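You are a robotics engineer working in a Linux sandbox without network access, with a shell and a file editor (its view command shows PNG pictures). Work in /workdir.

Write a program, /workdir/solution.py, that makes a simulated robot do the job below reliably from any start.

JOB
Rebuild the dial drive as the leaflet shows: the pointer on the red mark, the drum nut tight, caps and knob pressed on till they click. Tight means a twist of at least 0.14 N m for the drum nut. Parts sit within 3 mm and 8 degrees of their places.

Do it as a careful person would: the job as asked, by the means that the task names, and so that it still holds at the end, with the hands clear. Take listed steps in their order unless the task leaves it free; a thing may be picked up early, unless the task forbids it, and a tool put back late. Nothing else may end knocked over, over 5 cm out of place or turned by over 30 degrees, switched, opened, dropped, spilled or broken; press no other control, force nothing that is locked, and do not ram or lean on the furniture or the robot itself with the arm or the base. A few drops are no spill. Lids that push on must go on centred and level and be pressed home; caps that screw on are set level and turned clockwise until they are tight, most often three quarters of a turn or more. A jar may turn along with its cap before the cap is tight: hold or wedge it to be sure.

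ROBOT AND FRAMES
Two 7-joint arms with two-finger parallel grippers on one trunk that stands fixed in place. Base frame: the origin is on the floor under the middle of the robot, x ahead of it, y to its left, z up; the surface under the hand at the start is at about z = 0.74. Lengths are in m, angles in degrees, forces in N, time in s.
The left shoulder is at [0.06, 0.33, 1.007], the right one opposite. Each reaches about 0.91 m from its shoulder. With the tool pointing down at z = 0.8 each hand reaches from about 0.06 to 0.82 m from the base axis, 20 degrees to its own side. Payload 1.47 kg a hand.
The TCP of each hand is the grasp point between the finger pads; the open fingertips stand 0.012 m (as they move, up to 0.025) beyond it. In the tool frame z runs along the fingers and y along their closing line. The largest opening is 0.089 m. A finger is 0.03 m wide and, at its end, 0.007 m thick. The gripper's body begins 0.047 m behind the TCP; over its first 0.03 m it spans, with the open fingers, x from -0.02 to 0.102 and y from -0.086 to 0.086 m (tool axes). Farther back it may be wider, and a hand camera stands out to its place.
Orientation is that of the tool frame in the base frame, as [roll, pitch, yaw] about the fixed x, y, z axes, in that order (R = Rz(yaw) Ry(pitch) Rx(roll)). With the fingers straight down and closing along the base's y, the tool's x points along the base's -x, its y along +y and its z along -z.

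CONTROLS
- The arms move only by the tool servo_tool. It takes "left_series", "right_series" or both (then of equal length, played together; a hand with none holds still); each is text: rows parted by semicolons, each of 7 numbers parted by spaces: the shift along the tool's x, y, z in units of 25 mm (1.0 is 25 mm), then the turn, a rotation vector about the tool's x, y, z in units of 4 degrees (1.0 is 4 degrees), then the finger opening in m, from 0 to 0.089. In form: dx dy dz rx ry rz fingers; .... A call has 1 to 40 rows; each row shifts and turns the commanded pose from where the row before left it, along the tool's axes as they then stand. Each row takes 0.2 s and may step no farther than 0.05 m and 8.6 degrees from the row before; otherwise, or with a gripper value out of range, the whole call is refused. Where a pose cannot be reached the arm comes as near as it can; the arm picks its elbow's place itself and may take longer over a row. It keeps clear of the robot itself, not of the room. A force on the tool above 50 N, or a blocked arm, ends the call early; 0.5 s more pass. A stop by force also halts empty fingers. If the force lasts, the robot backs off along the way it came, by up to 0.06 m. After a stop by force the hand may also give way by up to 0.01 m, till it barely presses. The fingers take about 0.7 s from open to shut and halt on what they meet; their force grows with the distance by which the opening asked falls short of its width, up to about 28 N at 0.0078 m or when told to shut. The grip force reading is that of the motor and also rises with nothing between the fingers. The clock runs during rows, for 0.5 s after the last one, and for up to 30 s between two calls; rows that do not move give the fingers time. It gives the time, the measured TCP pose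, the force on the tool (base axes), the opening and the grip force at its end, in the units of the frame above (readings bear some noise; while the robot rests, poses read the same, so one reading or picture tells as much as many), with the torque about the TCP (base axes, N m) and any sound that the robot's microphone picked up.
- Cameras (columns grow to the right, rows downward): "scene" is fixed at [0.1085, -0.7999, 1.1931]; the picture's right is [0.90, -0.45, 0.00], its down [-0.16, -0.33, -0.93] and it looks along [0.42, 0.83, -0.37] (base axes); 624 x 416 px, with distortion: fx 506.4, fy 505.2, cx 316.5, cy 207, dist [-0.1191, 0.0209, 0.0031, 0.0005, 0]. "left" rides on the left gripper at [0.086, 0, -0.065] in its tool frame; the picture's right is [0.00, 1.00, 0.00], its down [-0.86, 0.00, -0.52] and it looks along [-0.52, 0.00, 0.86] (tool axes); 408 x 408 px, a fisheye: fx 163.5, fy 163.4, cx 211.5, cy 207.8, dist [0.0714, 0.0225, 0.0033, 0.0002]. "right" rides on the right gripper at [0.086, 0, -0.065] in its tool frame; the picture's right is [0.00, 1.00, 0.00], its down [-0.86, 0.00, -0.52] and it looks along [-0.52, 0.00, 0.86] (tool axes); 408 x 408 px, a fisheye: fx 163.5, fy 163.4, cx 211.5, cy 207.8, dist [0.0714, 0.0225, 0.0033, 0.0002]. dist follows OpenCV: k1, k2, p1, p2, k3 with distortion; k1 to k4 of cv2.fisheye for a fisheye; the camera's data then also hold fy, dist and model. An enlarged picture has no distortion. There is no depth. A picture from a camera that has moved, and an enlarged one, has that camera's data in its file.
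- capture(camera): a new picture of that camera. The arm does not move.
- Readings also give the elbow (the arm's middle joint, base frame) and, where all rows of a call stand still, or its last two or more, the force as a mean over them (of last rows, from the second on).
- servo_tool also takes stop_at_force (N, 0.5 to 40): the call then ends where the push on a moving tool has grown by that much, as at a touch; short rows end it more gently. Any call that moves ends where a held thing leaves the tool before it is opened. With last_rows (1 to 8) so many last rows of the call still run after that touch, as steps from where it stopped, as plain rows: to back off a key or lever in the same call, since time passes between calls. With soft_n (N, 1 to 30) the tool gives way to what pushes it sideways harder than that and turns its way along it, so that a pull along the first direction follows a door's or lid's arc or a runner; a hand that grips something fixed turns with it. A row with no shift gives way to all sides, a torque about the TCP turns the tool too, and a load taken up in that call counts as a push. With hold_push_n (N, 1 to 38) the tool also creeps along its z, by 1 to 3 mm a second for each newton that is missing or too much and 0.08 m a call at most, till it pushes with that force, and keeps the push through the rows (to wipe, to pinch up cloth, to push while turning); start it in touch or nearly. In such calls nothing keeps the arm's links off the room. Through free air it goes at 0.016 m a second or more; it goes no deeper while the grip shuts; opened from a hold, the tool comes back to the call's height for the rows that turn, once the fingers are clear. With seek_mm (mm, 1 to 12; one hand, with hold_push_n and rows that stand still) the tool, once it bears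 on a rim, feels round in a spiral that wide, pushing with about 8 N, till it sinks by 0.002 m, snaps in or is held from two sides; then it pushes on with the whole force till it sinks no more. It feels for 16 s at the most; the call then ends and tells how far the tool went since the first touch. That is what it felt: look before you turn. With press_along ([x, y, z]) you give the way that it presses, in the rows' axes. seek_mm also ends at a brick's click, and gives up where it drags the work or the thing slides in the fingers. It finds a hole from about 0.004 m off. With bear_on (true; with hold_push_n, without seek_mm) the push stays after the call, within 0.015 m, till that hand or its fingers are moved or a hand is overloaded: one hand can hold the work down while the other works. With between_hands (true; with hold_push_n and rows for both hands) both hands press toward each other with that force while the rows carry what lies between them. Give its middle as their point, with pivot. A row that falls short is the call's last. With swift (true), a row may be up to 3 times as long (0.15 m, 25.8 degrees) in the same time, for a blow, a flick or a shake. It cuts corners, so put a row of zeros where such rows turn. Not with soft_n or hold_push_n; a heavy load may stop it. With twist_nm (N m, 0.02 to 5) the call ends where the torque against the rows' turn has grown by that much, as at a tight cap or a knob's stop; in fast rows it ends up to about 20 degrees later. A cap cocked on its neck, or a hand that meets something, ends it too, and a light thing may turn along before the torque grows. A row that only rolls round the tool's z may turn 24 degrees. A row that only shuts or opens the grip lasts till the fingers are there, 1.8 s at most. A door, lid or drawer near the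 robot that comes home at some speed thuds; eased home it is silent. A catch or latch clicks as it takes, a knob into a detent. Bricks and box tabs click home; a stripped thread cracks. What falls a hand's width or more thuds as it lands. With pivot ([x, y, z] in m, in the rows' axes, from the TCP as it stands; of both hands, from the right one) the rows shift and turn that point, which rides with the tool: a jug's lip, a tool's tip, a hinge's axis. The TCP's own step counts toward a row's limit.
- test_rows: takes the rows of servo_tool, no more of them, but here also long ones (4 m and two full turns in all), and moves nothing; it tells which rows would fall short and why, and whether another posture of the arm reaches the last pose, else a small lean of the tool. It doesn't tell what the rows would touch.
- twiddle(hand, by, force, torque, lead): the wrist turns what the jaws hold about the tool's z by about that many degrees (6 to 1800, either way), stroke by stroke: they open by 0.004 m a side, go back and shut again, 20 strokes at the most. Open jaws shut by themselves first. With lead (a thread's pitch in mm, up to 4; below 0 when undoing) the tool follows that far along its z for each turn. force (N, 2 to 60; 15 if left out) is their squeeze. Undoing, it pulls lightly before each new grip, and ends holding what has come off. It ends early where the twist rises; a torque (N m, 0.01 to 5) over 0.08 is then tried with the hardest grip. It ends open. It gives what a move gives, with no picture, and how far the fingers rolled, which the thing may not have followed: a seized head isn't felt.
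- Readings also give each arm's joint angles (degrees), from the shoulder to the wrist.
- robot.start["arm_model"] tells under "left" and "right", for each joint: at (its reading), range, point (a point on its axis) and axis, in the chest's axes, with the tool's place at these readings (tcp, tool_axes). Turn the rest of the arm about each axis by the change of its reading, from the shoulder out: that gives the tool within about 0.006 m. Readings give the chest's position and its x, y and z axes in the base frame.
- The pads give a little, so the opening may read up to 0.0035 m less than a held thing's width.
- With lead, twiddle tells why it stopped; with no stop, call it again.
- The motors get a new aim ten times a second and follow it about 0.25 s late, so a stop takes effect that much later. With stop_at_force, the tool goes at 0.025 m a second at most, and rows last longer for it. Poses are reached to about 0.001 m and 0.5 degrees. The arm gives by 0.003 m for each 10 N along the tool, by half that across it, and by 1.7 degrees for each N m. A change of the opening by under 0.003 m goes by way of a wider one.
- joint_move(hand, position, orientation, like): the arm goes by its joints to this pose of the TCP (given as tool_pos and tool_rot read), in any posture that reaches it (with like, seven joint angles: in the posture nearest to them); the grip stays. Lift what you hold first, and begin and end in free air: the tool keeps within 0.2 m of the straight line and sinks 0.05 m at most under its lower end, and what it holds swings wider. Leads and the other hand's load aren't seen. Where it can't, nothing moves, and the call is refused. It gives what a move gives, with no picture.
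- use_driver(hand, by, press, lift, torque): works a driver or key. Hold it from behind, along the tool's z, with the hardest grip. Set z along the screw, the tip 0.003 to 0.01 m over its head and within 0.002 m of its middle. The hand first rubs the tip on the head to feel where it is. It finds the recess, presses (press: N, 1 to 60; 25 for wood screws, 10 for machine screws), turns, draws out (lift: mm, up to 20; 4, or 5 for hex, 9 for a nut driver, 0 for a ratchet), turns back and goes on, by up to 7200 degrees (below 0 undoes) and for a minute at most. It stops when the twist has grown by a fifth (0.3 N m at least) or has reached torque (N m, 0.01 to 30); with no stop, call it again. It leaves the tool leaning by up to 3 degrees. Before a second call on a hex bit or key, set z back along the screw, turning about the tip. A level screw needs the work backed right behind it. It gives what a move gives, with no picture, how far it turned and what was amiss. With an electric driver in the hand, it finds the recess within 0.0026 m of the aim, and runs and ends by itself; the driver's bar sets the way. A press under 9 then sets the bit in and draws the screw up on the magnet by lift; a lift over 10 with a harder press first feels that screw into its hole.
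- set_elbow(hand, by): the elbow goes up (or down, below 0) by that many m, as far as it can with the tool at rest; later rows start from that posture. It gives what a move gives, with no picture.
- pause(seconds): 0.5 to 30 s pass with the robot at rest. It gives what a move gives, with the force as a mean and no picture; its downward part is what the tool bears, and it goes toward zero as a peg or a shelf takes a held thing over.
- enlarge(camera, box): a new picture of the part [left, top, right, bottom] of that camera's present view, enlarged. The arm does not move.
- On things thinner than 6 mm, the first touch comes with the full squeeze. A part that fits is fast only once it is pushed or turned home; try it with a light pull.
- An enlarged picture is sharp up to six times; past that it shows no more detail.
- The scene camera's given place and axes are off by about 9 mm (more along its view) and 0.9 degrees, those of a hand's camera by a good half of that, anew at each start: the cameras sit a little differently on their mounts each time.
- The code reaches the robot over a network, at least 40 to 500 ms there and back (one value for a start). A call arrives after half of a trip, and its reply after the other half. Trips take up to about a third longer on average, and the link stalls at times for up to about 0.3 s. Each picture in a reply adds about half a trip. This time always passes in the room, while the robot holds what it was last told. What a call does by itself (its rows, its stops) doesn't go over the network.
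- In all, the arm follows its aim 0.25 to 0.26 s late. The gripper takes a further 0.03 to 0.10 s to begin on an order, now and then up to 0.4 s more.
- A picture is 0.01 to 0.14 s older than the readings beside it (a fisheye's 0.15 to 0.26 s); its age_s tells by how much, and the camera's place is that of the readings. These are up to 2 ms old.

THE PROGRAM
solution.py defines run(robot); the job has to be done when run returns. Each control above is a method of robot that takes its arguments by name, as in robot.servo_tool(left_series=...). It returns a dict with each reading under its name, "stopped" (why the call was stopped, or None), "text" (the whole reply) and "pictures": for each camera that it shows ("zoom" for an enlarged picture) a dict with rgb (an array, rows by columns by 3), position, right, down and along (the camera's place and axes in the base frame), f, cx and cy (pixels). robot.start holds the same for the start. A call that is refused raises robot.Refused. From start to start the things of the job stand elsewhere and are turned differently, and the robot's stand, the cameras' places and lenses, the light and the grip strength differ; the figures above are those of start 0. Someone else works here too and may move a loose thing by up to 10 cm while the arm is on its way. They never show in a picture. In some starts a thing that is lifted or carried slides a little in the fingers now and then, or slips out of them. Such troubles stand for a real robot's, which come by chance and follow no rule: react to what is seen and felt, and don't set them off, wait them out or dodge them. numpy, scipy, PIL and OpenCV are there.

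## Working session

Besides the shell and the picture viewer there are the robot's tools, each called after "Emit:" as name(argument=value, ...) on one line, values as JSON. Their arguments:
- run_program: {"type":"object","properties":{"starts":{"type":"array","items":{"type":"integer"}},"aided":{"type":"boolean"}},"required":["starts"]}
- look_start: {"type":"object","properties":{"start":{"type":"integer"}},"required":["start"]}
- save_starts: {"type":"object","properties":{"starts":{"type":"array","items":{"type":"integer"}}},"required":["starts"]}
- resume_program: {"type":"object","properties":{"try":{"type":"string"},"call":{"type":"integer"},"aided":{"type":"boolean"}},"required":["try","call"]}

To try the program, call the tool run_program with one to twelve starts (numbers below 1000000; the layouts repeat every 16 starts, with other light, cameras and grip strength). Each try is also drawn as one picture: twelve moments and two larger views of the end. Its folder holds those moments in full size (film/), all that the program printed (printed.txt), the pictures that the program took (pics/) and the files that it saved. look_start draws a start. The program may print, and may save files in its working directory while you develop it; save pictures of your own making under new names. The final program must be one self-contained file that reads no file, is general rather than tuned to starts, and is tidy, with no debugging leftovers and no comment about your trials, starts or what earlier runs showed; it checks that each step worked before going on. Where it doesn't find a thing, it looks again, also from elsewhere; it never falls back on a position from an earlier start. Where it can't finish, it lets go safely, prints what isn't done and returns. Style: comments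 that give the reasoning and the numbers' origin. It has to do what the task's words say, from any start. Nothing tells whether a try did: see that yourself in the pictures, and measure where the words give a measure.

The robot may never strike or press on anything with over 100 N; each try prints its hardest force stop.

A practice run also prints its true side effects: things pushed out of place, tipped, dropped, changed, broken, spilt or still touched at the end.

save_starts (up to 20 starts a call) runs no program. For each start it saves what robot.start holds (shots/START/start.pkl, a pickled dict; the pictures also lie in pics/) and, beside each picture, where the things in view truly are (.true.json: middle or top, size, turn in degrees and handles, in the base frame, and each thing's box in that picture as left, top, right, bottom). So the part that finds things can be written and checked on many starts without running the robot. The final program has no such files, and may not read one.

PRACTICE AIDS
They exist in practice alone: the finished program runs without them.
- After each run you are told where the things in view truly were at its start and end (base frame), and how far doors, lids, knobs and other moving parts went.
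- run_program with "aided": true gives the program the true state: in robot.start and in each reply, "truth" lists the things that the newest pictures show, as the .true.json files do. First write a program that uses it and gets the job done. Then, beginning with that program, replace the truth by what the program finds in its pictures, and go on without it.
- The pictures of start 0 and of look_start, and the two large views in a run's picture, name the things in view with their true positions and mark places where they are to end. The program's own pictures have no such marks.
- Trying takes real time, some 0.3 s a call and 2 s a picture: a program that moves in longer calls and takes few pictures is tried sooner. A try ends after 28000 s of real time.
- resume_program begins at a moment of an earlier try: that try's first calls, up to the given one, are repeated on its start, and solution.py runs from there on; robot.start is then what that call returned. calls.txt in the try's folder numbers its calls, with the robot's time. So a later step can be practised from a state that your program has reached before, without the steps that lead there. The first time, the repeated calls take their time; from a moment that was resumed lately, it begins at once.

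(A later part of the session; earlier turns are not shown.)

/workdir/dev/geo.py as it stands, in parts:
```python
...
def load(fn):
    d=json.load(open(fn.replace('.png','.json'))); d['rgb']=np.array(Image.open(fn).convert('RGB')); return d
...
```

```bash
cd /workdir; cat dev/src/70_plan.py; cat dev/d_log.py dev/d_survey.py dev/build.sh dev/off.py
```

```text
# ---------------------------------------------------------------- room for the hand, and where to grip

@functools.lru_cache
def hand_points(gap):
    """Points on the fingers, and on the gripper's body, the camera and the wrist (tool frame)."""
    def block(xs, ys, zs):
        return [(x, sign * y, z) for x in xs for y in ys for z in zs for sign in (-1, 1)]

    side, tip = gap / 2 / MM, fingertip(gap) / MM
    fingers = (block(np.linspace(-15, 15, 9), side + np.array([0, 3.5, 7]), [tip])
               + block((-15, 15), (side, side + 8), tip - np.array([4, 8, 12, 16, 24, 32]))
               + block(np.linspace(-15, 15, 9), (side + 12, side + 16), [tip - 18]))
    body = (block((-15, 15), (side + 8, side + 30), [tip - 42]) + block((-20, 0, 20), (10, 30, 50, 70, 86), [-47])
            + block((45, 70, 102), (8, 25), [-47])
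            + block((-50, 50), [15], (-90, -130, -170)) + block((-25, 25), [45], (-90, -130, -170)))
    return np.array(fingers) * MM, np.array(body) * MM


class Terrain:
    """Maps of the heights that a hand has to stay above, in cells of 1 mm in the board's frame."""
    HALF = np.array([450, 600])

    def __init__(self, bench, but=None):
        self.bench, self.to_cells = bench, np.diag([1 / MM, 1 / MM, 1, 1]) @ inv(bench.board)
        self.to_cells[:2, 3] += self.HALF + 0.5
        x, y = np.ogrid[-self.HALF[0]:self.HALF[0], -self.HALF[1]:self.HALF[1]]
        behind, beside = x * MM - BOARD_HALF[0], abs(y) * MM - BOARD_HALF[1]
        heights = np.where((abs(x) * MM < BOARD_HALF[0]) & (beside < 0), 0, -BOARD_THICK).astype(np.float32)
        plate = flat_grid(bench.chassis, PLATE_HALF, 0.7 * MM).reshape(-1, 3)
        for points in [plate] + [apply(thing.pose, thing.shape.surface) for thing in bench.things(but)[2:]]:
            np.maximum.at(heights, *self.cells(points))
        self.tight, self.wide = (cv2.dilate(heights, cv2.getStructuringElement(cv2.MORPH_ELLIPSE, (size, size)))
                                 for size in (4 + 1, 24 + 1))
        # What stands round the board is not measured but given room: behind it the leaflet, which rises
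        # at 55 degrees to 0.265 m; beside it a basket or a tray with a 50 mm rim, and cloth up to 0.15 m.
        self.clutter = np.maximum(np.clip(1.43 * (behind - 0.01), 0, 0.27),
                                  np.clip(np.minimum(5 * (beside - 0.015), 0.035 + 0.7 * beside), 0, 0.15)) - BOARD_THICK

    def cells(self, points):
        local = apply(self.to_cells, points)
        return tuple(np.clip(local[..., k].astype(int), 0, 2 * self.HALF[k] - 1) for k in (0, 1)), local[..., 2]

    def clearances(self, frames, points, *maps):
        """For each map and frame, the least height of the points (given in that frame) above the map."""
        cells, z = self.cells(points @ frames[:, :3, :3].transpose(0, 2, 1) + frames[:, None, :3, 3])
        return [(z - heights[cells]).min(1) for heights in maps]

    def cost(self, arm, frames, gaps):
        """How ill the hand frames suit the arm and the room, with the fingers at each of these gaps."""
        cost = np.full(len(frames), np.inf)
        upright = np.flatnonzero(frames[:, 2, 2] < -0.42)  # beyond 65 degrees the wrist comes down on the table
        cost[upright] = arm.strain(frames[upright]) + 4 * (1 + frames[upright, 2, 2])
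        fingers, body = (np.concatenate(points) for points in zip(*map(hand_points, gaps)))
        left = np.flatnonzero(np.isfinite(cost))
        for some in np.array_split(left, len(left) // 2000 + 1):
            tight, wide, loose = self.clearances(frames[some], fingers, self.tight, self.wide, self.clutter)
            solid, doubtful = self.clearances(frames[some], body, self.wide, self.clutter)
            wrist = arm.posture(frames[some])[0][:, 2] - self.bench.table_z
            cost[some] += np.where((tight > 0.9 * MM) & (solid > 8 * MM) & (wrist > 0.11), 0, np.inf)
            cost[some] += (np.maximum(3 * MM - tight, 0) / (3 * MM)) ** 2 + np.clip(-wide / 0.008, 0, 1)
            cost[some] += (np.maximum(-loose, 0) + np.maximum(0.01 - doubtful, 0)) / 0.02
        for failed in self.bench.failed:  # try something else where a grip has gone wrong
            near = np.linalg.norm(frames[:, :3, 3] - failed[:3, 3], axis=1) < 0.02
            cost += 3 * (near & (abs((frames[:, :3, :3] * failed[:3, :3]).sum(1)).min(1) > 0.97))
        return cost

    def safe_height(self, arm, goal):
        """The TCP height at which the hand and its load pass 12 mm over all that lies on the way."""
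        frames = np.array([arm.aim] + arm.swing(arm.aim, goal, 0.015))
        points = [*hand_points(round(arm.gap, 3)), *hand_points(arm.gap_asked)]
        if arm.load:
            points.append(apply(arm.load.pose, arm.load.shape.sample))
        clearance = np.minimum(*self.clearances(frames, np.concatenate(points), self.wide, self.clutter))
        return (frames[:, 2, 3] - clearance).max() + 12 * MM

    def free_spots(self, radius, arms, count):
        """Places on the board with this much room round them, the ones nearest to both arms first."""
        room = cv2.distanceTransform((abs(self.tight) < MM).astype(np.uint8), cv2.DIST_L2, 5) * MM
        points = flat_grid(self.bench.board, BOARD_HALF, 0.01).reshape(-1, 3)
        room = room[self.cells(points)[0]]
        far = np.max([np.linalg.norm(points[:, :2] - arm.shoulder[:2], axis=1) for arm in arms], 0)
        spots = []
        for k in np.argsort(np.maximum(far, 0.56) - 3 * np.minimum(room - radius, 0.03)):
            if room[k] > radius and len(spots) < count and all(np.linalg.norm(points[k] - s) > 0.07 for s in spots):
                spots.append(points[k])
        return spots


# Where the pads can take each part: turn about its z (degrees), width, the half-length and the range of
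# heights of the patch that they touch (mm).  On a round part the patch is a line.
HOLDS = {PULLEY: [(0, 23, 0, 0, 9)], CAP: [(0, 13, 0, 0, 10.4)], FLYWHEEL: [(0, 48, 0, 0, 14)],
         DRUM: [(0, 22, 0, 9, 20), (0, 58, 0, 0, 9)], KNOB: [(0, 32, 0, 0, 18)], NUT: [(0, 22, 0, 4, 13)],
         POINTER: [(0, 16, 12, 1, 16), (180, 16, 12, 1, 16), (90, 26, 7, 1, 16), (270, 26, 7, 1, 16)]}
SPARE = 9 * MM  # how much wider than the part the fingers open


@functools.lru_cache
def grips(kind):
    """All ways to hold a part, as batches (width, hand frames in the part's frame, costs), the best first."""
    batches = []
    for spin, width, half, low, high in HOLDS[kind]:
        width, tip, frames, costs = width * MM, fingertip(width * MM), [], []
        patch = np.array([(x, 0, z) for x in np.arange(-half, half + 0.1) for z in np.arange(low + 0.25, high, 0.5)]) * MM
        rest = apply(turn_z(-spin), kind.surface[::3])
        rest = rest[abs(rest[:, 1]) > width / 2 + MM]  # what sticks out into the fingers' way
        offsets = [sign * offset for offset in (4, 7, 9.5, 11.5, 13, 15.5, 18) for sign in (-1, 1)] + [0]
        for lean, offset, depth in itertools.product(range(-180, 180, 10), offsets, np.arange(-3, 7, 1.5)):
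            frame = hand_frame(patch.mean(0), 0, lean) @ shift(-offset * MM, 0, depth * MM - tip)
            (x, _, z), (rest_x, _, rest_z) = apply(inv(frame), patch).T, apply(inv(frame), rest).T
            share = ((abs(x) < 14 * MM) & (z < tip - 0.5 * MM)).mean() * (1.6 if half else 1)  # a face has more to give
            if share > 0.38 and not ((abs(rest_x) < 17 * MM) & (rest_z < tip + 1.4 * MM)).any():
                frames.append(turn_z(spin) @ frame)
                costs.append(6 * max(0, 1 - share) ** 2 + (offset / 12) ** 2 + 1.5 * abs(math.sin(math.radians(lean))))
        order = np.argsort(costs)
        batches += [(width, np.array(frames)[some], np.array(costs)[some])
                    for some in np.array_split(order, len(order) // 60)]
    return sorted(batches, key=lambda batch: batch[2][0])


def spun(kind, pose, step=10):
    """The poses that differ from this one by turns that leave the part as it is."""
    if not kind.round:
        return pose[None]
    flips = [np.eye(4), shift(z=kind.height) @ turn_x(180)][:1 + kind.reversible]
    return np.array([pose @ flip @ turn_z(angle) for flip in flips for angle in range(0, 360, step)])


def aligned(kind, pose, like):
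    """The same pose, told so that it is as near as can be to another."""
    if kind.reversible and pose[:3, 2] @ like[:3, 2] < 0:
        pose = pose @ shift(z=kind.height) @ turn_x(180)
    return pose @ turn_z(heading(like[:3, 1] @ pose[:3, :3]) - 90) if kind.round else pose


def best_poses(terrain, arm, poses, extra, width, frames):
    """For each grip (hand frame in the part's frame) the least cost among the part's poses, and that pose.
    The pads have to close about level, or one of them would come down on the part."""
    hands = poses[:, None] @ frames
    slope = abs(hands[..., 2, 1])
    cost = np.full(slope.shape, np.inf)
    cost[slope < 0.3] = terrain.cost(arm, hands[slope < 0.3], (width, width + SPARE))
    cost += 8 * slope + np.reshape(extra, (-1, 1))
    return cost.min(0), poses[cost.argmin(0)]


Plan = collections.namedtuple("Plan", "cost arm width grip start")


def plan_move(terrain, arms, thing, goals, extra=0.0):
    """The arm and the grip that best take the thing from where it lies to one of the goal poses."""
    best, starts = Plan(np.inf, *[None] * 4), spun(thing.shape, thing.pose)
    for (width, frames, costs), (arm, handicap) in itertools.product(grips(thing.shape), arms):
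        if costs[0] > best.cost:
            break
        taking, start = best_poses(terrain, arm, starts, 0.0, width, frames)
        total = costs + taking + handicap
        hopeful = np.flatnonzero(total < best.cost)
        if len(hopeful):
            total = total[hopeful] + best_poses(terrain, arm, goals, extra, width, frames[hopeful])[0]
            if total.min() < best.cost:
                k = hopeful[total.argmin()]
                best = Plan(total.min(), arm, width, frames[k], start[k])
    return best


def resting_poses(kind, spots):
    """Poses in which to put a part down on these spots, and their costs.  Let go at a lean it drops onto its foot:
    none tips over below 40 degrees, a flat one below 65.  On its side is the last resort, and the half-way stop
    for a part that is upside down."""
    leans = [(0, 0), (12, 1), (24, 3), (90, 9)] + [(40, 5)] * bool(kind.width > 2.5 * kind.height)
    axes = [(0, 1, 0), (0, -1, 0)] + [(1, 0, 0), (-1, 0, 0)] * (not kind.round)
    poses, costs = [], []
    for (lean, cost), axis in itertools.product(leans, axes):
        leaning = turn(axis, lean) @ shift(*-kind.middle)
        lowest = apply(leaning, kind.surface)[:, 2].min()
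        if (lean or axis == axes[0]) and (kind.round or lowest > -0.016):  # not on the pointer's needle
            for (rank, spot), yaw in itertools.product(enumerate(spots), range(0, 360, 20)):
                poses.append(shift(*spot - lowest * UP) @ turn_z(yaw) @ leaning)
                costs.append(cost + 0.2 * rank)
    return np.array(poses), np.array(costs)



# ---- dev logging
import pickle, time, traceback
np.set_printoptions(precision=2,suppress=True,linewidth=200)
LOG=[]; TAG=['']; F=[None]; CLOCK=[0.]
def say(*a): open('log.txt','a').write(f"{CLOCK[0]:6.1f} "+' '.join(str(x) for x in a)+'\n')
def keep(tag,v,**k):
    LOG.append(dict(tag=tag,side=v.arm.side,hand=v.hand,gap=v.gap,mount=v.arm.mount.copy(),t=CLOCK[0],truth=v.truth,pic=dict(rgb=v.rgb,f=v.f,cx=v.middle[0],cy=v.middle[1],position=v.given[:3,3],right=v.given[:3,0],down=v.given[:3,1],along=v.given[:3,2]),**k))
class Spy:
    def __init__(s,r): s.r=r; s.start=r.start; s.Refused=r.Refused; s.last={}; s.n=0
    def __getattr__(s,n):
        f=getattr(s.r,n)
        def g(**k):
            r=f(**k); s.last=r; s.n+=1; CLOCK[0]=r.get('clock',CLOCK[0])
            side='left' if 'left_series' in k else 'right' if 'right_series' in k else k.get('hand')
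            o={a:b for a,b in k.items() if 'series' not in a and a not in('hand','position','orientation','like')}
            if side and (o or r.get('stopped') or r.get('heard')): say(f'      #{s.n}',n,side[0],o,'z%.1f'%(r[side+'_tool_pos'][2]*1000),'F',r[side+'_wrist_force'],'gap',r[side+'_finger_gap'],(r.get('stopped') or '')[:90],r.get('heard') or '',r.get('fingers rolled',''))
            return r
        return g
def tell(x):
    if isinstance(x,Thing): return f"<{getattr(x.shape,'name','?')} {(x.middle*1000).round(1)} t{tilt(x.pose):.0f}{'F' if x.flat else ''}>"
    if isinstance(x,Plan): return 'NOPLAN' if x.arm is None else f"Plan {x.cost:.1f}{x.arm.side[0]} w{x.width*1000:.0f} a{180-tilt(x.grip):.0f} h{180-tilt(x.start@x.grip):.0f} r{x.arm.posture(x.start@x.grip)[2]:.0f} x{apply(inv(x.grip),(0,0,.007))[0]*1000:.0f}"
    if isinstance(x,tuple): return '('+' '.join(map(tell,x))+')'
    if isinstance(x,Arm): return x.side[0]
    if isinstance(x,(float,np.floating)): return f'{x:.4g}'
    if isinstance(x,(Kind,Post)): return x.name
    if isinstance(x,np.ndarray): return str((x[:3,3]*1000).round(1)) if x.shape==(4,4) else ''
    return str(x) if x is None or isinstance(x,(bool,int,str)) else ''
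def watch(cls,name,pre=None,post=None):
    f=getattr(cls,name)
    def g(s,*a,**k):
        TAG.append(name); st=pre(s,*a) if pre else None
        try: r=f(s,*a,**k)
        except Exception as e: say('  '*(len(TAG)-2)+name,'RAISED',repr(e)[:200]); raise
        finally: TAG.pop()
        say('  '*(len(TAG)-1)+name,*[tell(x) for x in a[:2]],'->',tell(r),post(s,st,r,*a) if post else '')
        return r
    setattr(cls,name,g)
_look=Arm.look
def look(a,p,r):
    v=_look(a,p,r); v.truth=a.robot.last.get('truth'); b=F[0].bench
    keep(TAG[-1],v,point=np.array(p),load=a.load and (a.load.shape.name,a.load.pose),chassis=b and b.chassis,call=a.robot.n); return v
Arm.look=look
watch(Observer,'get_bearings',post=lambda s,*a:f"ch {tell(s.bench.chassis)} {heading(s.bench.chassis[:3,0]):.1f} mark {s.red_mark*1000:.1f} "+str([(a.mount[:3,3]*1000).round(1) for a in s.arms]))
watch(Observer,'survey',post=lambda s,*a:f"board {tell(s.bench.board)} "+' '.join(map(tell,s.bench.loose))+' LEADS %d'%len(s.bench.leads))
for n in('inspect','relocate_chassis'): watch(Observer,n)
watch(Observer,'check_seat',post=lambda s,st,r,v,k,seat:r and f"off {((r.pose-seat)[:3,3]*1000).round(1)} ang {apart(r.pose,seat)[1]:.1f} ev {r.evidence([v]):.2f}")
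watch(Observer,'check_load',pre=lambda s,a:a.load,post=lambda s,st,r,a:f"moved {((a.load.middle-st.middle)*1000).round(1)} pitch {apart(a.load.pose,st.pose)[1]:.1f}")
_pc=place_chassis
def place_chassis(v,ch,m):
    r=_pc(v,ch,m); say('      chassis seen',((r-ch)[:2,3]*1000).round(2),'%.2f'%wrap(heading(r[:3,0])-heading(ch[:3,0])),len(m[0])); return r
watch(Observer,'check_chassis')
_rec=Bench.recognise
def rec(s,k,V,*a):
    r=_rec(s,k,V,*a)
    if TAG[-1]!='survey': say('      recognise',len(V),tell(r))
    return r
Bench.recognise=rec
for n in('plan','pick','set_down','insert','press','tighten','finish','recover','do','lower'): watch(Fitter,n)
_Fi=Fitter.__init__
def Fi(s,r): F[0]=s; _Fi(s,r)
Fitter.__init__=Fi
def wrapped(body,robot):
    t0=time.process_time()
    try: body(Spy(robot))
    except BaseException as e: say('EXC',traceback.format_exc()); print('EXC',repr(e))
    b=F[0].bench
    say('END cpu %.0f'%(time.process_time()-t0))
    pickle.dump(dict(log=LOG,things=robot.start.get('truth'),chassis=b and b.chassis,board=b and b.board,mounts={a.side:a.mount for a in F[0].arms}),open('data.pkl','wb'))
_run=run
def run(robot): wrapped(_run,robot)

# ---- dev logging
import pickle, time, traceback
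np.set_printoptions(precision=2,suppress=True,linewidth=200)
LOG=[]; TAG=['']; F=[None]; CLOCK=[0.]
def say(*a): open('log.txt','a').write(f"{CLOCK[0]:6.1f} "+' '.join(str(x) for x in a)+'\n')
def keep(tag,v,**k):
    LOG.append(dict(tag=tag,side=v.arm.side,hand=v.hand,gap=v.gap,mount=v.arm.mount.copy(),t=CLOCK[0],truth=v.truth,pic=dict(rgb=v.rgb,f=v.f,cx=v.middle[0],cy=v.middle[1],position=v.given[:3,3],right=v.given[:3,0],down=v.given[:3,1],along=v.given[:3,2]),**k))
class Spy:
    def __init__(s,r): s.r=r; s.start=r.start; s.Refused=r.Refused; s.last={}; s.n=0
    def __getattr__(s,n):
        f=getattr(s.r,n)
        def g(**k):
            r=f(**k); s.last=r; s.n+=1; CLOCK[0]=r.get('clock',CLOCK[0])
            side='left' if 'left_series' in k else 'right' if 'right_series' in k else k.get('hand')
            o={a:b for a,b in k.items() if 'series' not in a and a not in('hand','position','orientation','like')}
            if side and (o or r.get('stopped') or r.get('heard')): say(f'      #{s.n}',n,side[0],o,'z%.1f'%(r[side+'_tool_pos'][2]*1000),'F',r[side+'_wrist_force'],'gap',r[side+'_finger_gap'],(r.get('stopped') or '')[:90],r.get('heard') or '',r.get('fingers rolled',''))
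            return r
        return g
def tell(x):
    if isinstance(x,Thing): return f"<{getattr(x.shape,'name','?')} {(x.middle*1000).round(1)} t{tilt(x.pose):.0f}{'F' if x.flat else ''}>"
    if isinstance(x,Plan): return 'NOPLAN' if x.arm is None else f"Plan {x.cost:.1f}{x.arm.side[0]} w{x.width*1000:.0f} a{180-tilt(x.grip):.0f} h{180-tilt(x.start@x.grip):.0f} r{x.arm.posture(x.start@x.grip)[2]:.0f} x{apply(inv(x.grip),(0,0,.007))[0]*1000:.0f}"
    if isinstance(x,tuple): return '('+' '.join(map(tell,x))+')'
    if isinstance(x,Arm): return x.side[0]
    if isinstance(x,(float,np.floating)): return f'{x:.4g}'
    if isinstance(x,(Kind,Post)): return x.name
    if isinstance(x,np.ndarray): return str((x[:3,3]*1000).round(1)) if x.shape==(4,4) else ''
    return str(x) if x is None or isinstance(x,(bool,int,str)) else ''
def watch(cls,name,pre=None,post=None):
    f=getattr(cls,name)
    def g(s,*a,**k):
        TAG.append(name); st=pre(s,*a) if pre else None
        try: r=f(s,*a,**k)
        except Exception as e: say('  '*(len(TAG)-2)+name,'RAISED',repr(e)[:200]); raise
        finally: TAG.pop()
        say('  '*(len(TAG)-1)+name,*[tell(x) for x in a[:2]],'->',tell(r),post(s,st,r,*a) if post else '')
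        return r
    setattr(cls,name,g)
_look=Arm.look
def look(a,p,r):
    v=_look(a,p,r); v.truth=a.robot.last.get('truth'); b=F[0].bench
    keep(TAG[-1],v,point=np.array(p),load=a.load and (a.load.shape.name,a.load.pose),chassis=b and b.chassis,call=a.robot.n); return v
Arm.look=look
watch(Observer,'get_bearings',post=lambda s,*a:f"ch {tell(s.bench.chassis)} {heading(s.bench.chassis[:3,0]):.1f} mark {s.red_mark*1000:.1f} "+str([(a.mount[:3,3]*1000).round(1) for a in s.arms]))
watch(Observer,'survey',post=lambda s,*a:f"board {tell(s.bench.board)} "+' '.join(map(tell,s.bench.loose))+' LEADS %d'%len(s.bench.leads))
for n in('inspect','relocate_chassis'): watch(Observer,n)
watch(Observer,'check_seat',post=lambda s,st,r,v,k,seat:r and f"off {((r.pose-seat)[:3,3]*1000).round(1)} ang {apart(r.pose,seat)[1]:.1f} ev {r.evidence([v]):.2f}")
watch(Observer,'check_load',pre=lambda s,a:a.load,post=lambda s,st,r,a:f"moved {((a.load.middle-st.middle)*1000).round(1)} pitch {apart(a.load.pose,st.pose)[1]:.1f}")
_pc=place_chassis
def place_chassis(v,ch,m):
    r=_pc(v,ch,m); say('      chassis seen',((r-ch)[:2,3]*1000).round(2),'%.2f'%wrap(heading(r[:3,0])-heading(ch[:3,0])),len(m[0])); return r
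watch(Observer,'check_chassis')
_rec=Bench.recognise
def rec(s,k,V,*a):
    r=_rec(s,k,V,*a)
    if TAG[-1]!='survey': say('      recognise',len(V),tell(r))
    return r
Bench.recognise=rec
for n in('plan','pick','set_down','insert','press','tighten','finish','recover','do','lower'): watch(Fitter,n)
_Fi=Fitter.__init__
def Fi(s,r): F[0]=s; _Fi(s,r)
Fitter.__init__=Fi
def wrapped(body,robot):
    t0=time.process_time()
    try: body(Spy(robot))
    except BaseException as e: say('EXC',traceback.format_exc()); print('EXC',repr(e))
    b=F[0].bench
    say('END cpu %.0f'%(time.process_time()-t0))
    pickle.dump(dict(log=LOG,things=robot.start.get('truth'),chassis=b and b.chassis,board=b and b.board,mounts={a.side:a.mount for a in F[0].arms}),open('data.pkl','wb'))
_run=run
def run(robot): wrapped(_run,robot)
def body(robot):
    f=Fitter(robot); f.get_bearings(); f.survey(); f.survey()
def run(robot): wrapped(body,robot)
#!/bin/bash
# build.sh [driver]: concatenates src (and a dev driver that overrides run)
cd /workdir/dev; cat src/*.py > lib.py; cat lib.py $1 > ../solution.py; python3 -m py_compile ../solution.py
"""offline helpers"""
import json,glob,pickle,time,sys
import numpy as np, cv2
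from PIL import Image
from lib import *
np.set_printoptions(precision=2,suppress=True,linewidth=200)
class FakeArm:
    def __init__(s,side): s.side=side; s.mount=np.eye(4); s.pose=np.eye(4); s.gap=.089
def loadview(fn,arm):
    d=json.load(open(fn.replace('.png','.json'))); d['rgb']=np.array(Image.open(fn).convert('RGB'))
    v=View(d,arm); v.hand=v.given@inv(CAMERA); return v
def sheet(ims,cols,fn='/workdir/pics/m.png',sz=None):
    if sz: ims=[cv2.resize(i,(sz,sz*i.shape[0]//i.shape[1]),interpolation=cv2.INTER_AREA) for i in ims]
    ims=list(ims)+[np.zeros_like(ims[0])]*(-len(ims)%cols)
    Image.fromarray(np.vstack([np.hstack(ims[i:i+cols]) for i in range(0,len(ims),cols)])).save(fn)
def dots(im,px,col=(0,0,255),r=1.0,k=1):
    for u in px:
        if np.all(abs(u)<3000): cv2.circle(im,tuple(((u*k+(k-1)/2)*16).astype(int).tolist()),int(r*16),col,-1,cv2.LINE_AA,4)
def datasets(): return sorted(glob.glob('/workdir/runs/01[12]*/data.pkl'),key=lambda f:int(f.split('start')[1].split('/')[0]))
def loaddata(fn):
    D=pickle.load(open(fn,'rb')); A={s:FakeArm(s) for s in('left','right')}
    for e in D['log']:
        a=A[e['side']]; a.pose=e['hand']; a.gap=e['gap']; e['view']=View(e['pic'],a)
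    D['arms']=A; D['n']=int(fn.split('start')[1].split('/')[0]); return D

def caldata(fn):
    D=loaddata(fn); ch,m=pickle.load(open('/workdir/dev/cal.pkl','rb'))[D['n']]; D['ch']=ch
    for s,a in D['arms'].items(): a.mount=m[s]
    return D
def crop(v,P,rad,sz=280,pts=(),cols=((255,0,255),(0,255,255),(255,255,0))):
    u=v.project(P); k=sz/2/(rad*v.f/np.linalg.norm(P-v.eye))
    M=np.array([[k,0,sz/2-k*u[0]],[0,k,sz/2-k*u[1]]]); im=cv2.warpAffine(v.rgb,M,(sz,sz),flags=cv2.INTER_CUBIC)
    for p,c in zip(pts,cols): dots(im,(v.project(p) if p.shape[-1]==3 else p)@M[:,:2].T+M[:,2],c,1.0)
    return im
KINDS=dict(pulley=PULLEY,cap=CAP,flywheel=FLYWHEEL,drum=DRUM,knob=KNOB,nut=NUT,pointer=POINTER)
def kind(t): return KINDS[t['name'].split()[-1]]
def flat_truth(t,D):
    z=D['ch'][2,3]-.02-(.011 if t['foot_top_z'][0]<.745 else 0)
    P=shift(*t['centre'][:2],z)@turn_z(t['yaw'])
    return Thing(kind(t),P@shift(0,.0095,0) if kind(t) is POINTER else P)
def groups(D):
    G={}
    for e in D['log']:
        if e['tag']=='part': G.setdefault(tuple(e['truth']['centre']),(e['truth'],[]))[1].append(e['view'])
    return list(G.values())
def over(th,v,sz=280,others=()):
    return crop(v,th.middle,th.shape.radius*1.15,sz,[th.edges(v,others)[0]])
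def bench_of(D):
    V=[e['view'] for e in D['log'] if e['tag']=='over']
    try: B=pickle.load(open('/workdir/dev/boards.pkl','rb'))[D['n']]
    except Exception: B=find_board(V,D['ch'])
    return Bench(D['ch'],B),V
def parts_truth(D): return [t for t in D['things'] if t['name'].split()[-1] in KINDS]
```

```bash
cd /workdir; ls runs; for s in 32 41 46; do echo == $s; cat runs/013_start$s/log.txt; ls runs/013_start$s; done
```

```text
002_start0
003_start0
004_start0
005_start2
006_start2
007_start2
008_start2
009_start6
010_start6
011_start16
011_start17
011_start18
011_start19
012_start16
012_start20
012_start21
012_start22
012_start23
012_start24
012_start25
012_start26
012_start27
012_start28
012_start29
012_start31
013_start32
013_start41
013_start46
== 32
  55.7 get_bearings -> None ch [679.9 -84.4 770.8] -94.9 mark -56.0 [array([ 3.7, -0.2,  4.6]), array([-2.3,  1.6, -1.7])]
 103.0 survey -> None board [ 585.1 -114.9  750.8] <cap [451.6 -73.9 756.8] t0F> <knob [ 544.9 -162.3  760.8] t0F> <flywheel [ 557.  -259.2  757.8] t0F> <cap [ 459.1 -151.8  756.8] t0F> <drum [ 431.6 -326.2  760.8] t0F> <nut [425.4  17.8 757.3] t0F> <pulley [592.  114.  755.3] t0F> <pulley [621.8 160.  755.3] t0F> <cap [ 605.2 -356.1  756.8] t0F> <pulley [441.8 177.2 744.3] t28> <pointer [488.3  83.2 759.3] t0F> LEADS 9
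 184.0 survey -> None board [ 585.5 -115.5  750.8] <cap [ 459.3 -152.   756.8] t0F> <cap [451.7 -74.1 756.8] t0F> <flywheel [ 557.5 -259.2  757.8] t0F> <knob [ 545.1 -162.4  760.8] t0F> <pulley [621.6 160.1 755.3] t0F> <cap [ 605.4 -356.1  756.8] t0F> <drum [ 431.7 -326.5  760.8] t0F> <pulley [441.8 175.8 744.3] t0F> <nut [425.6  17.4 757.3] t0F> <pulley [591.8 114.1 755.3] t0F> <pointer [487.9  82.1 759.3] t0F> LEADS 9
 184.0 END cpu 75
calls.txt
data.pkl
film
film.png
log.txt
pics
printed.txt
solution.py
== 41
  51.0 get_bearings -> None ch [ 558.7 -176.   772.1] -61.7 mark -56.1 [array([1.3, 2. , 3. ]), array([ 0.3, -4.9,  3.5])]
  96.3 survey -> None board [ 495.5 -159.6  752.1] <knob [ 293.8 -211.3  751.1] t0F> <drum [ 593.8 -383.1  762.1] t0F> <pulley [550.9 107.4 756.6] t0F> <pulley [569.   53.4 756.6] t0F> <pointer [413.9 -14.3 760.6] t0F> <cap [473.9  73.6 758.1] t0F> <cap [ 337.9 -104.5  758.1] t0F> <cap [575.9   8.5 758.1] t0F> <nut [ 353.  -323.9  758.6] t0F> <flywheel [ 322.9 -382.1  755.7] t20> <pulley [325.7 -39.2 758.1] t26> LEADS 21
 174.6 survey -> None board [ 495.2 -159.8  752.1] <cap [474.1  73.4 758.1] t0F> <knob [ 293.9 -211.2  751.1] t0F> <cap [ 338.2 -104.5  758.1] t0F> <drum [ 594.  -383.2  762.1] t0F> <nut [ 353.2 -323.9  758.6] t0F> <pulley [551.2 107.4 756.6] t0F> <pulley [569.1  53.6 756.6] t0F> <flywheel [568.1 148.3 766.9] t72> <pointer [413.9 -14.6 760.6] t0F> <cap [575.9   8.4 758.1] t0F> <pulley [327.3 -37.  751.6] t53> LEADS 33
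 174.6 END cpu 84
calls.txt
data.pkl
film
film.png
log.txt
pics
printed.txt
solution.py
== 46
  57.9 get_bearings -> None ch [657.  -45.7 770.7] 88.0 mark -56.2 [array([ 4. , -0.6,  4.1]), array([ 0.5,  0.3, -4.1])]
 107.1 survey -> None board [636.  -13.7 750.7] <flywheel [ 619.6 -214.8  757.7] t0F> <pulley [481.2  27.2 758.7] t16> <nut [ 775.7 -123.5  757.2] t0F> <knob [ 496.8 -164.7  760.7] t0F> <cap [ 529.6 -243.5  756.7] t0F> <pulley [516.3 138.2 755.2] t0F> <cap [666.8 111.4 756.7] t0F> <drum [789.4 102.5 760.7] t0F> <pulley [750.9 194.4 755.2] t0F> <cap [635.  136.4 756.7] t0F> <pointer [ 452.9 -166.3  750.6] t16> LEADS 24
 188.5 survey -> None board [636.4 -13.5 750.7] <cap [ 530.  -243.7  756.7] t0F> <flywheel [ 619.9 -214.7  757.7] t0F> <pulley [481.2  27.1 755.2] t0F> <knob [ 497.  -164.1  760.7] t0F> <nut [ 775.7 -123.4  757.2] t0F> <pulley [516.1 138.3 755.2] t0F> <cap [667.  111.2 756.7] t0F> <pulley [615.4 -34.5 780.2] t77> <drum [877.3 144.8 767.6] t97> <cap [634.9 136.2 756.7] t0F> <pointer [ 454.1 -166.   751.2] t18> LEADS 33
 188.5 END cpu 82
calls.txt
data.pkl
film
film.png
log.txt
pics
printed.txt
solution.py
```

```bash
cd /workdir/dev; cat > t25.py <<'E'
from off import *
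for s in (32,41,46):
    D=pickle.load(open(f'/workdir/runs/013_start{s}/data.pkl','rb'))
    print(s)
    for t in D['things']:
        print('  ',t['name'],np.array(t['centre'])*1000,t.get('foot_top_z'),t.get('yaw'),{k:v for k,v in t.items() if k not in('name','centre','foot_top_z','yaw','box','boxes')} if s==32 else '')
E
python3 t25.py | cut -c1-260
```

```text
32
   dial drive chassis [680. -84. 781.] [0.751, 0.811] -95.0 {'size': [0.26, 0.122, 0.06], 'tilt': 0}
   nylon pulley [622. 160. 755.] [0.751, 0.76] -165.0 {'size': [0.023, 0.023, 0.009], 'tilt': 0}
   nylon pulley [592. 114. 755.] [0.751, 0.76] 78.0 {'size': [0.023, 0.023, 0.009], 'tilt': 0}
   nylon pulley [442. 177. 744.] [0.74, 0.749] 123.0 {'size': [0.023, 0.023, 0.009], 'tilt': 180}
   cord drum [ 431. -326.  761.] [0.751, 0.771] 92.0 {'size': [0.058, 0.058, 0.02], 'tilt': 0}
   zinc flywheel [ 557. -259.  758.] [0.751, 0.765] -84.0 {'size': [0.048, 0.048, 0.014], 'tilt': 0}
   orange pointer [498.  84. 759.] [0.751, 0.768] 96.0 {'size': [0.026, 0.035, 0.017], 'tilt': 0}
   red axle cap [452. -74. 757.] [0.751, 0.763] 106.0 {'size': [0.013, 0.013, 0.012], 'tilt': 0}
   red axle cap [ 459. -152.  757.] [0.751, 0.763] 121.0 {'size': [0.013, 0.013, 0.012], 'tilt': 0}
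   red axle cap [ 605. -356.  757.] [0.751, 0.763] 109.0 {'size': [0.013, 0.013, 0.012], 'tilt': 0}
   drum nut [426.  18. 757.] [0.751, 0.764] 176.0 {'size': [0.022, 0.022, 0.013], 'tilt': 0}
   black drive knob [ 545. -162.  761.] [0.751, 0.771] -26.0 {'size': [0.032, 0.032, 0.02], 'tilt': 0}
   blue t-shirt [622. 338. 788.] None None {'corners': [[0.474, 0.402, 0.751], [0.521, 0.254, 0.746], [0.698, 0.275, 0.805], [0.693, 0.429, 0.747]], 'top_z': 0.888}
   wash basket [600. 330. 765.] [0.74, 0.79] -180.0 {'size': [0.35, 0.27, 0.05], 'tilt': 0}
   green job board [ 585. -115.  745.] [0.74, 0.751] -90.0 {'size': [0.56, 0.33, 0.011], 'tilt': 0}
41
   dial drive chassis [ 558. -176.  781.] [0.751, 0.811] -62.0 
   nylon pulley [326. -38. 752.] [0.738, 0.765] 162.0 
   nylon pulley [550. 107. 755.] [0.751, 0.76] 97.0 
   nylon pulley [568.  53. 755.] [0.751, 0.76] 77.0 
   cord drum [ 593. -384.  761.] [0.751, 0.771] -165.0 
   zinc flywheel [ 322. -383.  755.] [0.74, 0.77] 90.0 
   orange pointer [409.  -6. 759.] [0.751, 0.768] -154.0 
   red axle cap [ 337. -105.  757.] [0.751, 0.763] 85.0 
   red axle cap [473.  73. 757.] [0.751, 0.763] 83.0 
   red axle cap [575.   8. 757.] [0.751, 0.763] -159.0 
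   drum nut [ 352. -325.  757.] [0.751, 0.764] 0.0 
   black drive knob [ 293. -212.  750.] [0.74, 0.76] 27.0 
   green job board [ 495. -161.  745.] [0.74, 0.751] -90.0 
   blue t-shirt [522. 288. 788.] None None 
   wash basket [500. 280. 765.] [0.74, 0.79] -180.0 
   dial drive leaflet [ 809. -166.  873.] [0.74, 1.005] -93.0 
46
   dial drive chassis [657. -46. 781.] [0.751, 0.811] 88.0 
   nylon pulley [516. 138. 755.] [0.751, 0.76] -176.0 
   nylon pulley [481.  27. 755.] [0.751, 0.76] 63.0 
   nylon pulley [751. 194. 755.] [0.751, 0.76] -164.0 
   cord drum [790. 102. 761.] [0.751, 0.771] -5.0 
   zinc flywheel [ 620. -215.  758.] [0.751, 0.765] -90.0 
   orange pointer [ 445. -173.  748.] [0.74, 0.757] -79.0 
   red axle cap [635. 136. 757.] [0.751, 0.763] 77.0 
   red axle cap [667. 111. 757.] [0.751, 0.763] -35.0 
   red axle cap [ 530. -244.  757.] [0.751, 0.763] 41.0 
   drum nut [ 776. -124.  757.] [0.751, 0.764] 168.0 
   black drive knob [ 497. -165.  761.] [0.751, 0.771] -178.0 
   green job board [635. -15. 745.] [0.74, 0.751] -90.0 
   folded blue t-shirt [ 634. -464.  769.] [0.76, 0.779] -89.0 
   folded blue t-shirt [ 651. -459.  749.] [0.736, 0.762] -91.0 
   blue t-shirt [672. 438. 788.] None None 
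```

```bash
cd /workdir/dev; ./build.sh d_log.py
```

```text
(no output)
```

Emit:
run_program(starts=[38,39,36], aided=true)

```text
start 38: the program ran to its end; ended at 267 s after 168 calls; force stops 0; side effects: none; picture: runs/014_start38/film.png
truly, at the start (base frame, m): dial drive chassis middle [0.52, -0.009, 0.781], turned -92.0 degrees; nylon pulley middle [0.414, -0.031, 0.755], turned -104.0 degrees; nylon pulley middle [0.319, -0.078, 0.755], turned -136.0 degrees; nylon pulley middle [0.617, 0.255, 0.755], turned -141.0 degrees; cord drum middle [0.384, -0.226, 0.761], turned -101.0 degrees; zinc flywheel middle [0.56, -0.191, 0.758], turned 174.0 degrees; orange pointer middle [0.323, 0.005, 0.759], turned -164.0 degrees; red axle cap middle [0.354, 0.197, 0.757], turned 162.0 degrees; red axle cap middle [0.641, 0.103, 0.757], turned 118.0 degrees; red axle cap middle [0.503, 0.229, 0.757], turned 107.0 degrees; drum nut middle [0.388, -0.134, 0.757], turned 94.0 degrees; black drive knob middle [0.617, -0.022, 0.761], turned -105.0 degrees; blue t-shirt middle [0.523, 0.438, 0.788]; wash basket middle [0.5, 0.43, 0.765], turned 180.0 degrees; green job board middle [0.484, -0.008, 0.745], turned -92.0 degrees; yellow duster middle [0.784, 0.393, 0.758]
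truly, at the end (base frame, m): dial drive chassis middle [0.52, -0.009, 0.781], turned -92.0 degrees; nylon pulley middle [0.414, -0.031, 0.755], turned -104.0 degrees; nylon pulley middle [0.38, 0.125, 0.755], turned -107.0 degrees; nylon pulley middle [0.617, 0.255, 0.755], turned -141.0 degrees; cord drum middle [0.384, -0.226, 0.761], turned -101.0 degrees; zinc flywheel middle [0.56, -0.191, 0.758], turned 174.0 degrees; orange pointer middle [0.323, 0.005, 0.759], turned -164.0 degrees; red axle cap middle [0.354, 0.197, 0.757], turned 162.0 degrees; red axle cap middle [0.641, 0.103, 0.757], turned 118.0 degrees; red axle cap middle [0.503, 0.229, 0.757], turned 107.0 degrees; drum nut middle [0.388, -0.134, 0.757], turned 94.0 degrees; black drive knob middle [0.617, -0.022, 0.761], turned -105.0 degrees; green job board middle [0.484, -0.008, 0.745], turned -92.0 degrees; dial drive leaflet middle [0.816, -0.006, 0.873], turned -99.0 degrees; folded blue t-shirt middle [0.484, -0.464, 0.769], turned -89.0 degrees; folded blue t-shirt middle [0.501, -0.459, 0.749], turned -91.0 degrees
pulley: the dial is not where it was; looking again
pulley: the left arm did not get to [ 0.55 -0.12  0.86] (out of reach); looking again
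pulley: the left arm did not get to [ 0.46 -0.    1.03] (out of reach); looking again
pulley: the left arm did not get to [ 0.55 -0.12  0.86] (out of reach); looking again
pulley: the left arm did not get to [ 0.46 -0.    1.03] (out of reach); looking again
pulley: the left arm did not get to [ 0.55 -0.12  0.86] (out of reach); looking again
pulley: the left arm did not get to [ 0.46 -0.    1.03] (out of reach); looking again
pulley: the left arm did not get to [ 0.55 -0.12  0.86] (out of reach); looking again
pulley: the left arm did not get to [ 0.46 -0.    1.03] (out of reach); looking again
pulley: the left arm did not get to [ 0.55 -0.12  0.86] (out of reach); looking again
pulley: the left arm did not get to [ 0.46 -0.    1.03] (out of reach); looking again
pulley: the left arm did not get to [ 0.55 -0.12  0.86] (out of reach); looking again
EXC GiveUp('the pulley could not be fitted')

start 39: the program ran to its end; ended at 1661 s after 1017 calls; force stops 0; side effects: none; picture: runs/014_start39/film.png
truly, at the start (base frame, m): dial drive chassis middle [0.533, -0.158, 0.781], turned -91.0 degrees; nylon pulley middle [0.496, 0.024, 0.755], turned 142.0 degrees; nylon pulley middle [0.531, 0.108, 0.755], turned 143.0 degrees; nylon pulley middle [0.624, -0.165, 0.755], turned 180.0 degrees; cord drum middle [0.529, -0.348, 0.761], turned -165.0 degrees; zinc flywheel middle [0.376, -0.268, 0.758], turned -176.0 degrees; orange pointer middle [0.424, -0.358, 0.759], turned 161.0 degrees; red axle cap middle [0.447, -0.102, 0.757], turned 13.0 degrees; red axle cap middle [0.373, -0.038, 0.757], turned -55.0 degrees; red axle cap middle [0.58, 0.055, 0.757], turned 177.0 degrees; drum nut middle [0.297, -0.232, 0.746], turned 118.0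 degrees; black drive knob middle [0.623, -0.297, 0.761], turned 78.0 degrees; green job board middle [0.497, -0.157, 0.745], turned -91.0 degrees; folded blue t-shirt middle [0.484, -0.614, 0.769], turned -89.0 degrees; folded blue t-shirt middle [0.501, -0.609, 0.749], turned -91.0 degrees; blue t-shirt middle [0.522, 0.288, 0.788]
truly, at the end (base frame, m): dial drive chassis middle [0.533, -0.158, 0.781], turned -91.0 degrees; nylon pulley middle [0.524, -0.165, 0.781], turned 121.0 degrees; nylon pulley middle [0.578, -0.047, 0.781], turned 130.0 degrees; nylon pulley middle [0.574, -0.27, 0.781], turned 135.0 degrees; cord drum middle [0.529, -0.347, 0.761], turned -165.0 degrees; zinc flywheel middle [0.398, -0.115, 0.758], turned 149.0 degrees; orange pointer middle [0.567, -0.102, 0.782], turned -91.0 degrees; red axle cap middle [0.574, -0.27, 0.792], turned -20.0 degrees; red axle cap middle [0.524, -0.165, 0.792], turned -81.0 degrees; red axle cap middle [0.578, -0.046, 0.792], turned 174.0 degrees; drum nut middle [0.297, -0.232, 0.746], turned 118.0 degrees; black drive knob middle [0.623, -0.297, 0.761], turned 78.0 degrees; green job board middle [0.497, -0.157, 0.745], turned -91.0 degrees; folded blue t-shirt middle [0.484, -0.614, 0.769], turned -89.0 degrees; folded blue t-shirt middle [0.501, -0.609, 0.749], turned -91.0 degrees; dial drive leaflet middle [0.842, -0.164, 0.873], turned -86.0 degrees
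pulley: the right arm did not get to [0.53 0.11 0.81] (out of reach); looking again
pulley: the right arm did not get to [ 0.48 -0.15  1.03] (out of reach); looking again
flywheel: the dial is not where it was; looking again
flywheel: the dial is not where it was; looking again
flywheel: the dial is not where it was; looking again
flywheel: the dial is not where it was; looking again
flywheel: the dial is not where it was; looking again
flywheel: the dial is not where it was; looking again
flywheel: the dial is not where it was; looking again
flywheel: the dial is not where it was; looking again
flywheel: the dial is not where it was; looking again
flywheel: the dial is not where it was; looking again
flywheel: the left arm did not get to [0.69 0.12 0.94] (out of reach); looking again
flywheel: the left arm did not get to [ 0.53 -0.15  0.89] (out of reach); looking again
EXC GiveUp('the flywheel could not be fitted')

start 36: the program ran to its end; ended at 294 s after 207 calls; force stops 0; side effects: dd keeper is still touched; picture: runs/014_start36/film.png
truly, at the start (base frame, m): dial drive chassis middle [0.671, -0.115, 0.781], turned -90.0 degrees; nylon pulley middle [0.473, -0.091, 0.755], turned -62.0 degrees; nylon pulley middle [0.572, -0.168, 0.755], turned -6.0 degrees; nylon pulley middle [0.58, -0.059, 0.755], turned 106.0 degrees; cord drum middle [0.793, -0.178, 0.761], turned -166.0 degrees; zinc flywheel middle [0.676, -0.346, 0.758], turned -16.0 degrees; orange pointer middle [0.609, -0.292, 0.759], turned 23.0 degrees; red axle cap middle [0.512, 0.129, 0.757], turned 68.0 degrees; red axle cap middle [0.731, 0.096, 0.757], turned 31.0 degrees; red axle cap middle [0.667, 0.14, 0.757], turned -140.0 degrees; drum nut middle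 [0.439, 0.063, 0.746], turned -121.0 degrees; black drive knob middle [0.552, -0.354, 0.761], turned 32.0 degrees; blue t-shirt middle [0.672, 0.338, 0.788]; green job board middle [0.635, -0.115, 0.745], turned -90.0 degrees; wash basket middle [0.65, 0.33, 0.765], turned -180.0 degrees
truly, at the end (base frame, m): dial drive chassis middle [0.671, -0.115, 0.781], turned -90.0 degrees; nylon pulley middle [0.662, -0.123, 0.781], turned -76.0 degrees; nylon pulley middle [0.714, -0.226, 0.781], turned -48.0 degrees; nylon pulley middle [0.714, -0.002, 0.781], turned -28.0 degrees; cord drum middle [0.793, -0.178, 0.761], turned -166.0 degrees; zinc flywheel middle [0.676, -0.346, 0.758], turned -16.0 degrees; orange pointer middle [0.609, -0.292, 0.759], turned 23.0 degrees; red axle cap middle [0.512, 0.129, 0.757], turned 68.0 degrees; red axle cap middle [0.514, 0.006, 0.77], turned 52.0 degrees; drum nut middle [0.439, 0.063, 0.746], turned -121.0 degrees; black drive knob middle [0.552, -0.354, 0.761], turned 32.0 degrees; green job board middle [0.635, -0.115, 0.745], turned -90.0 degrees; wash basket middle [0.65, 0.33, 0.765], turned -180.0 degrees; blue t-shirt middle [0.672, 0.338, 0.788]; folded blue t-shirt middle [0.634, -0.564, 0.769], turned -89.0 degrees; folded blue t-shirt middle [0.651, -0.559, 0.749], turned -91.0 degrees
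cap: the cap is not to be seen in the fingers; looking again
cap: the cap is not to be seen in the fingers; looking again
cap: the cap is not to be seen in the fingers; looking again
cap: the cap is not to be seen in the fingers; looking again
cap: the cap is not to be seen in the fingers; looking again
cap: the cap is not to be seen in the fingers; looking again
cap: the cap is not to be seen in the fingers; looking again
cap: the cap is not to be seen in the fingers; looking again
cap: the cap is not to be seen in the fingers; looking again
cap: the cap is not to be seen in the fingers; looking again
cap: the cap is not to be seen in the fingers; looking again
cap: the cap is not to be seen in the fingers; looking again
EXC GiveUp('the cap could not be fitted')
```

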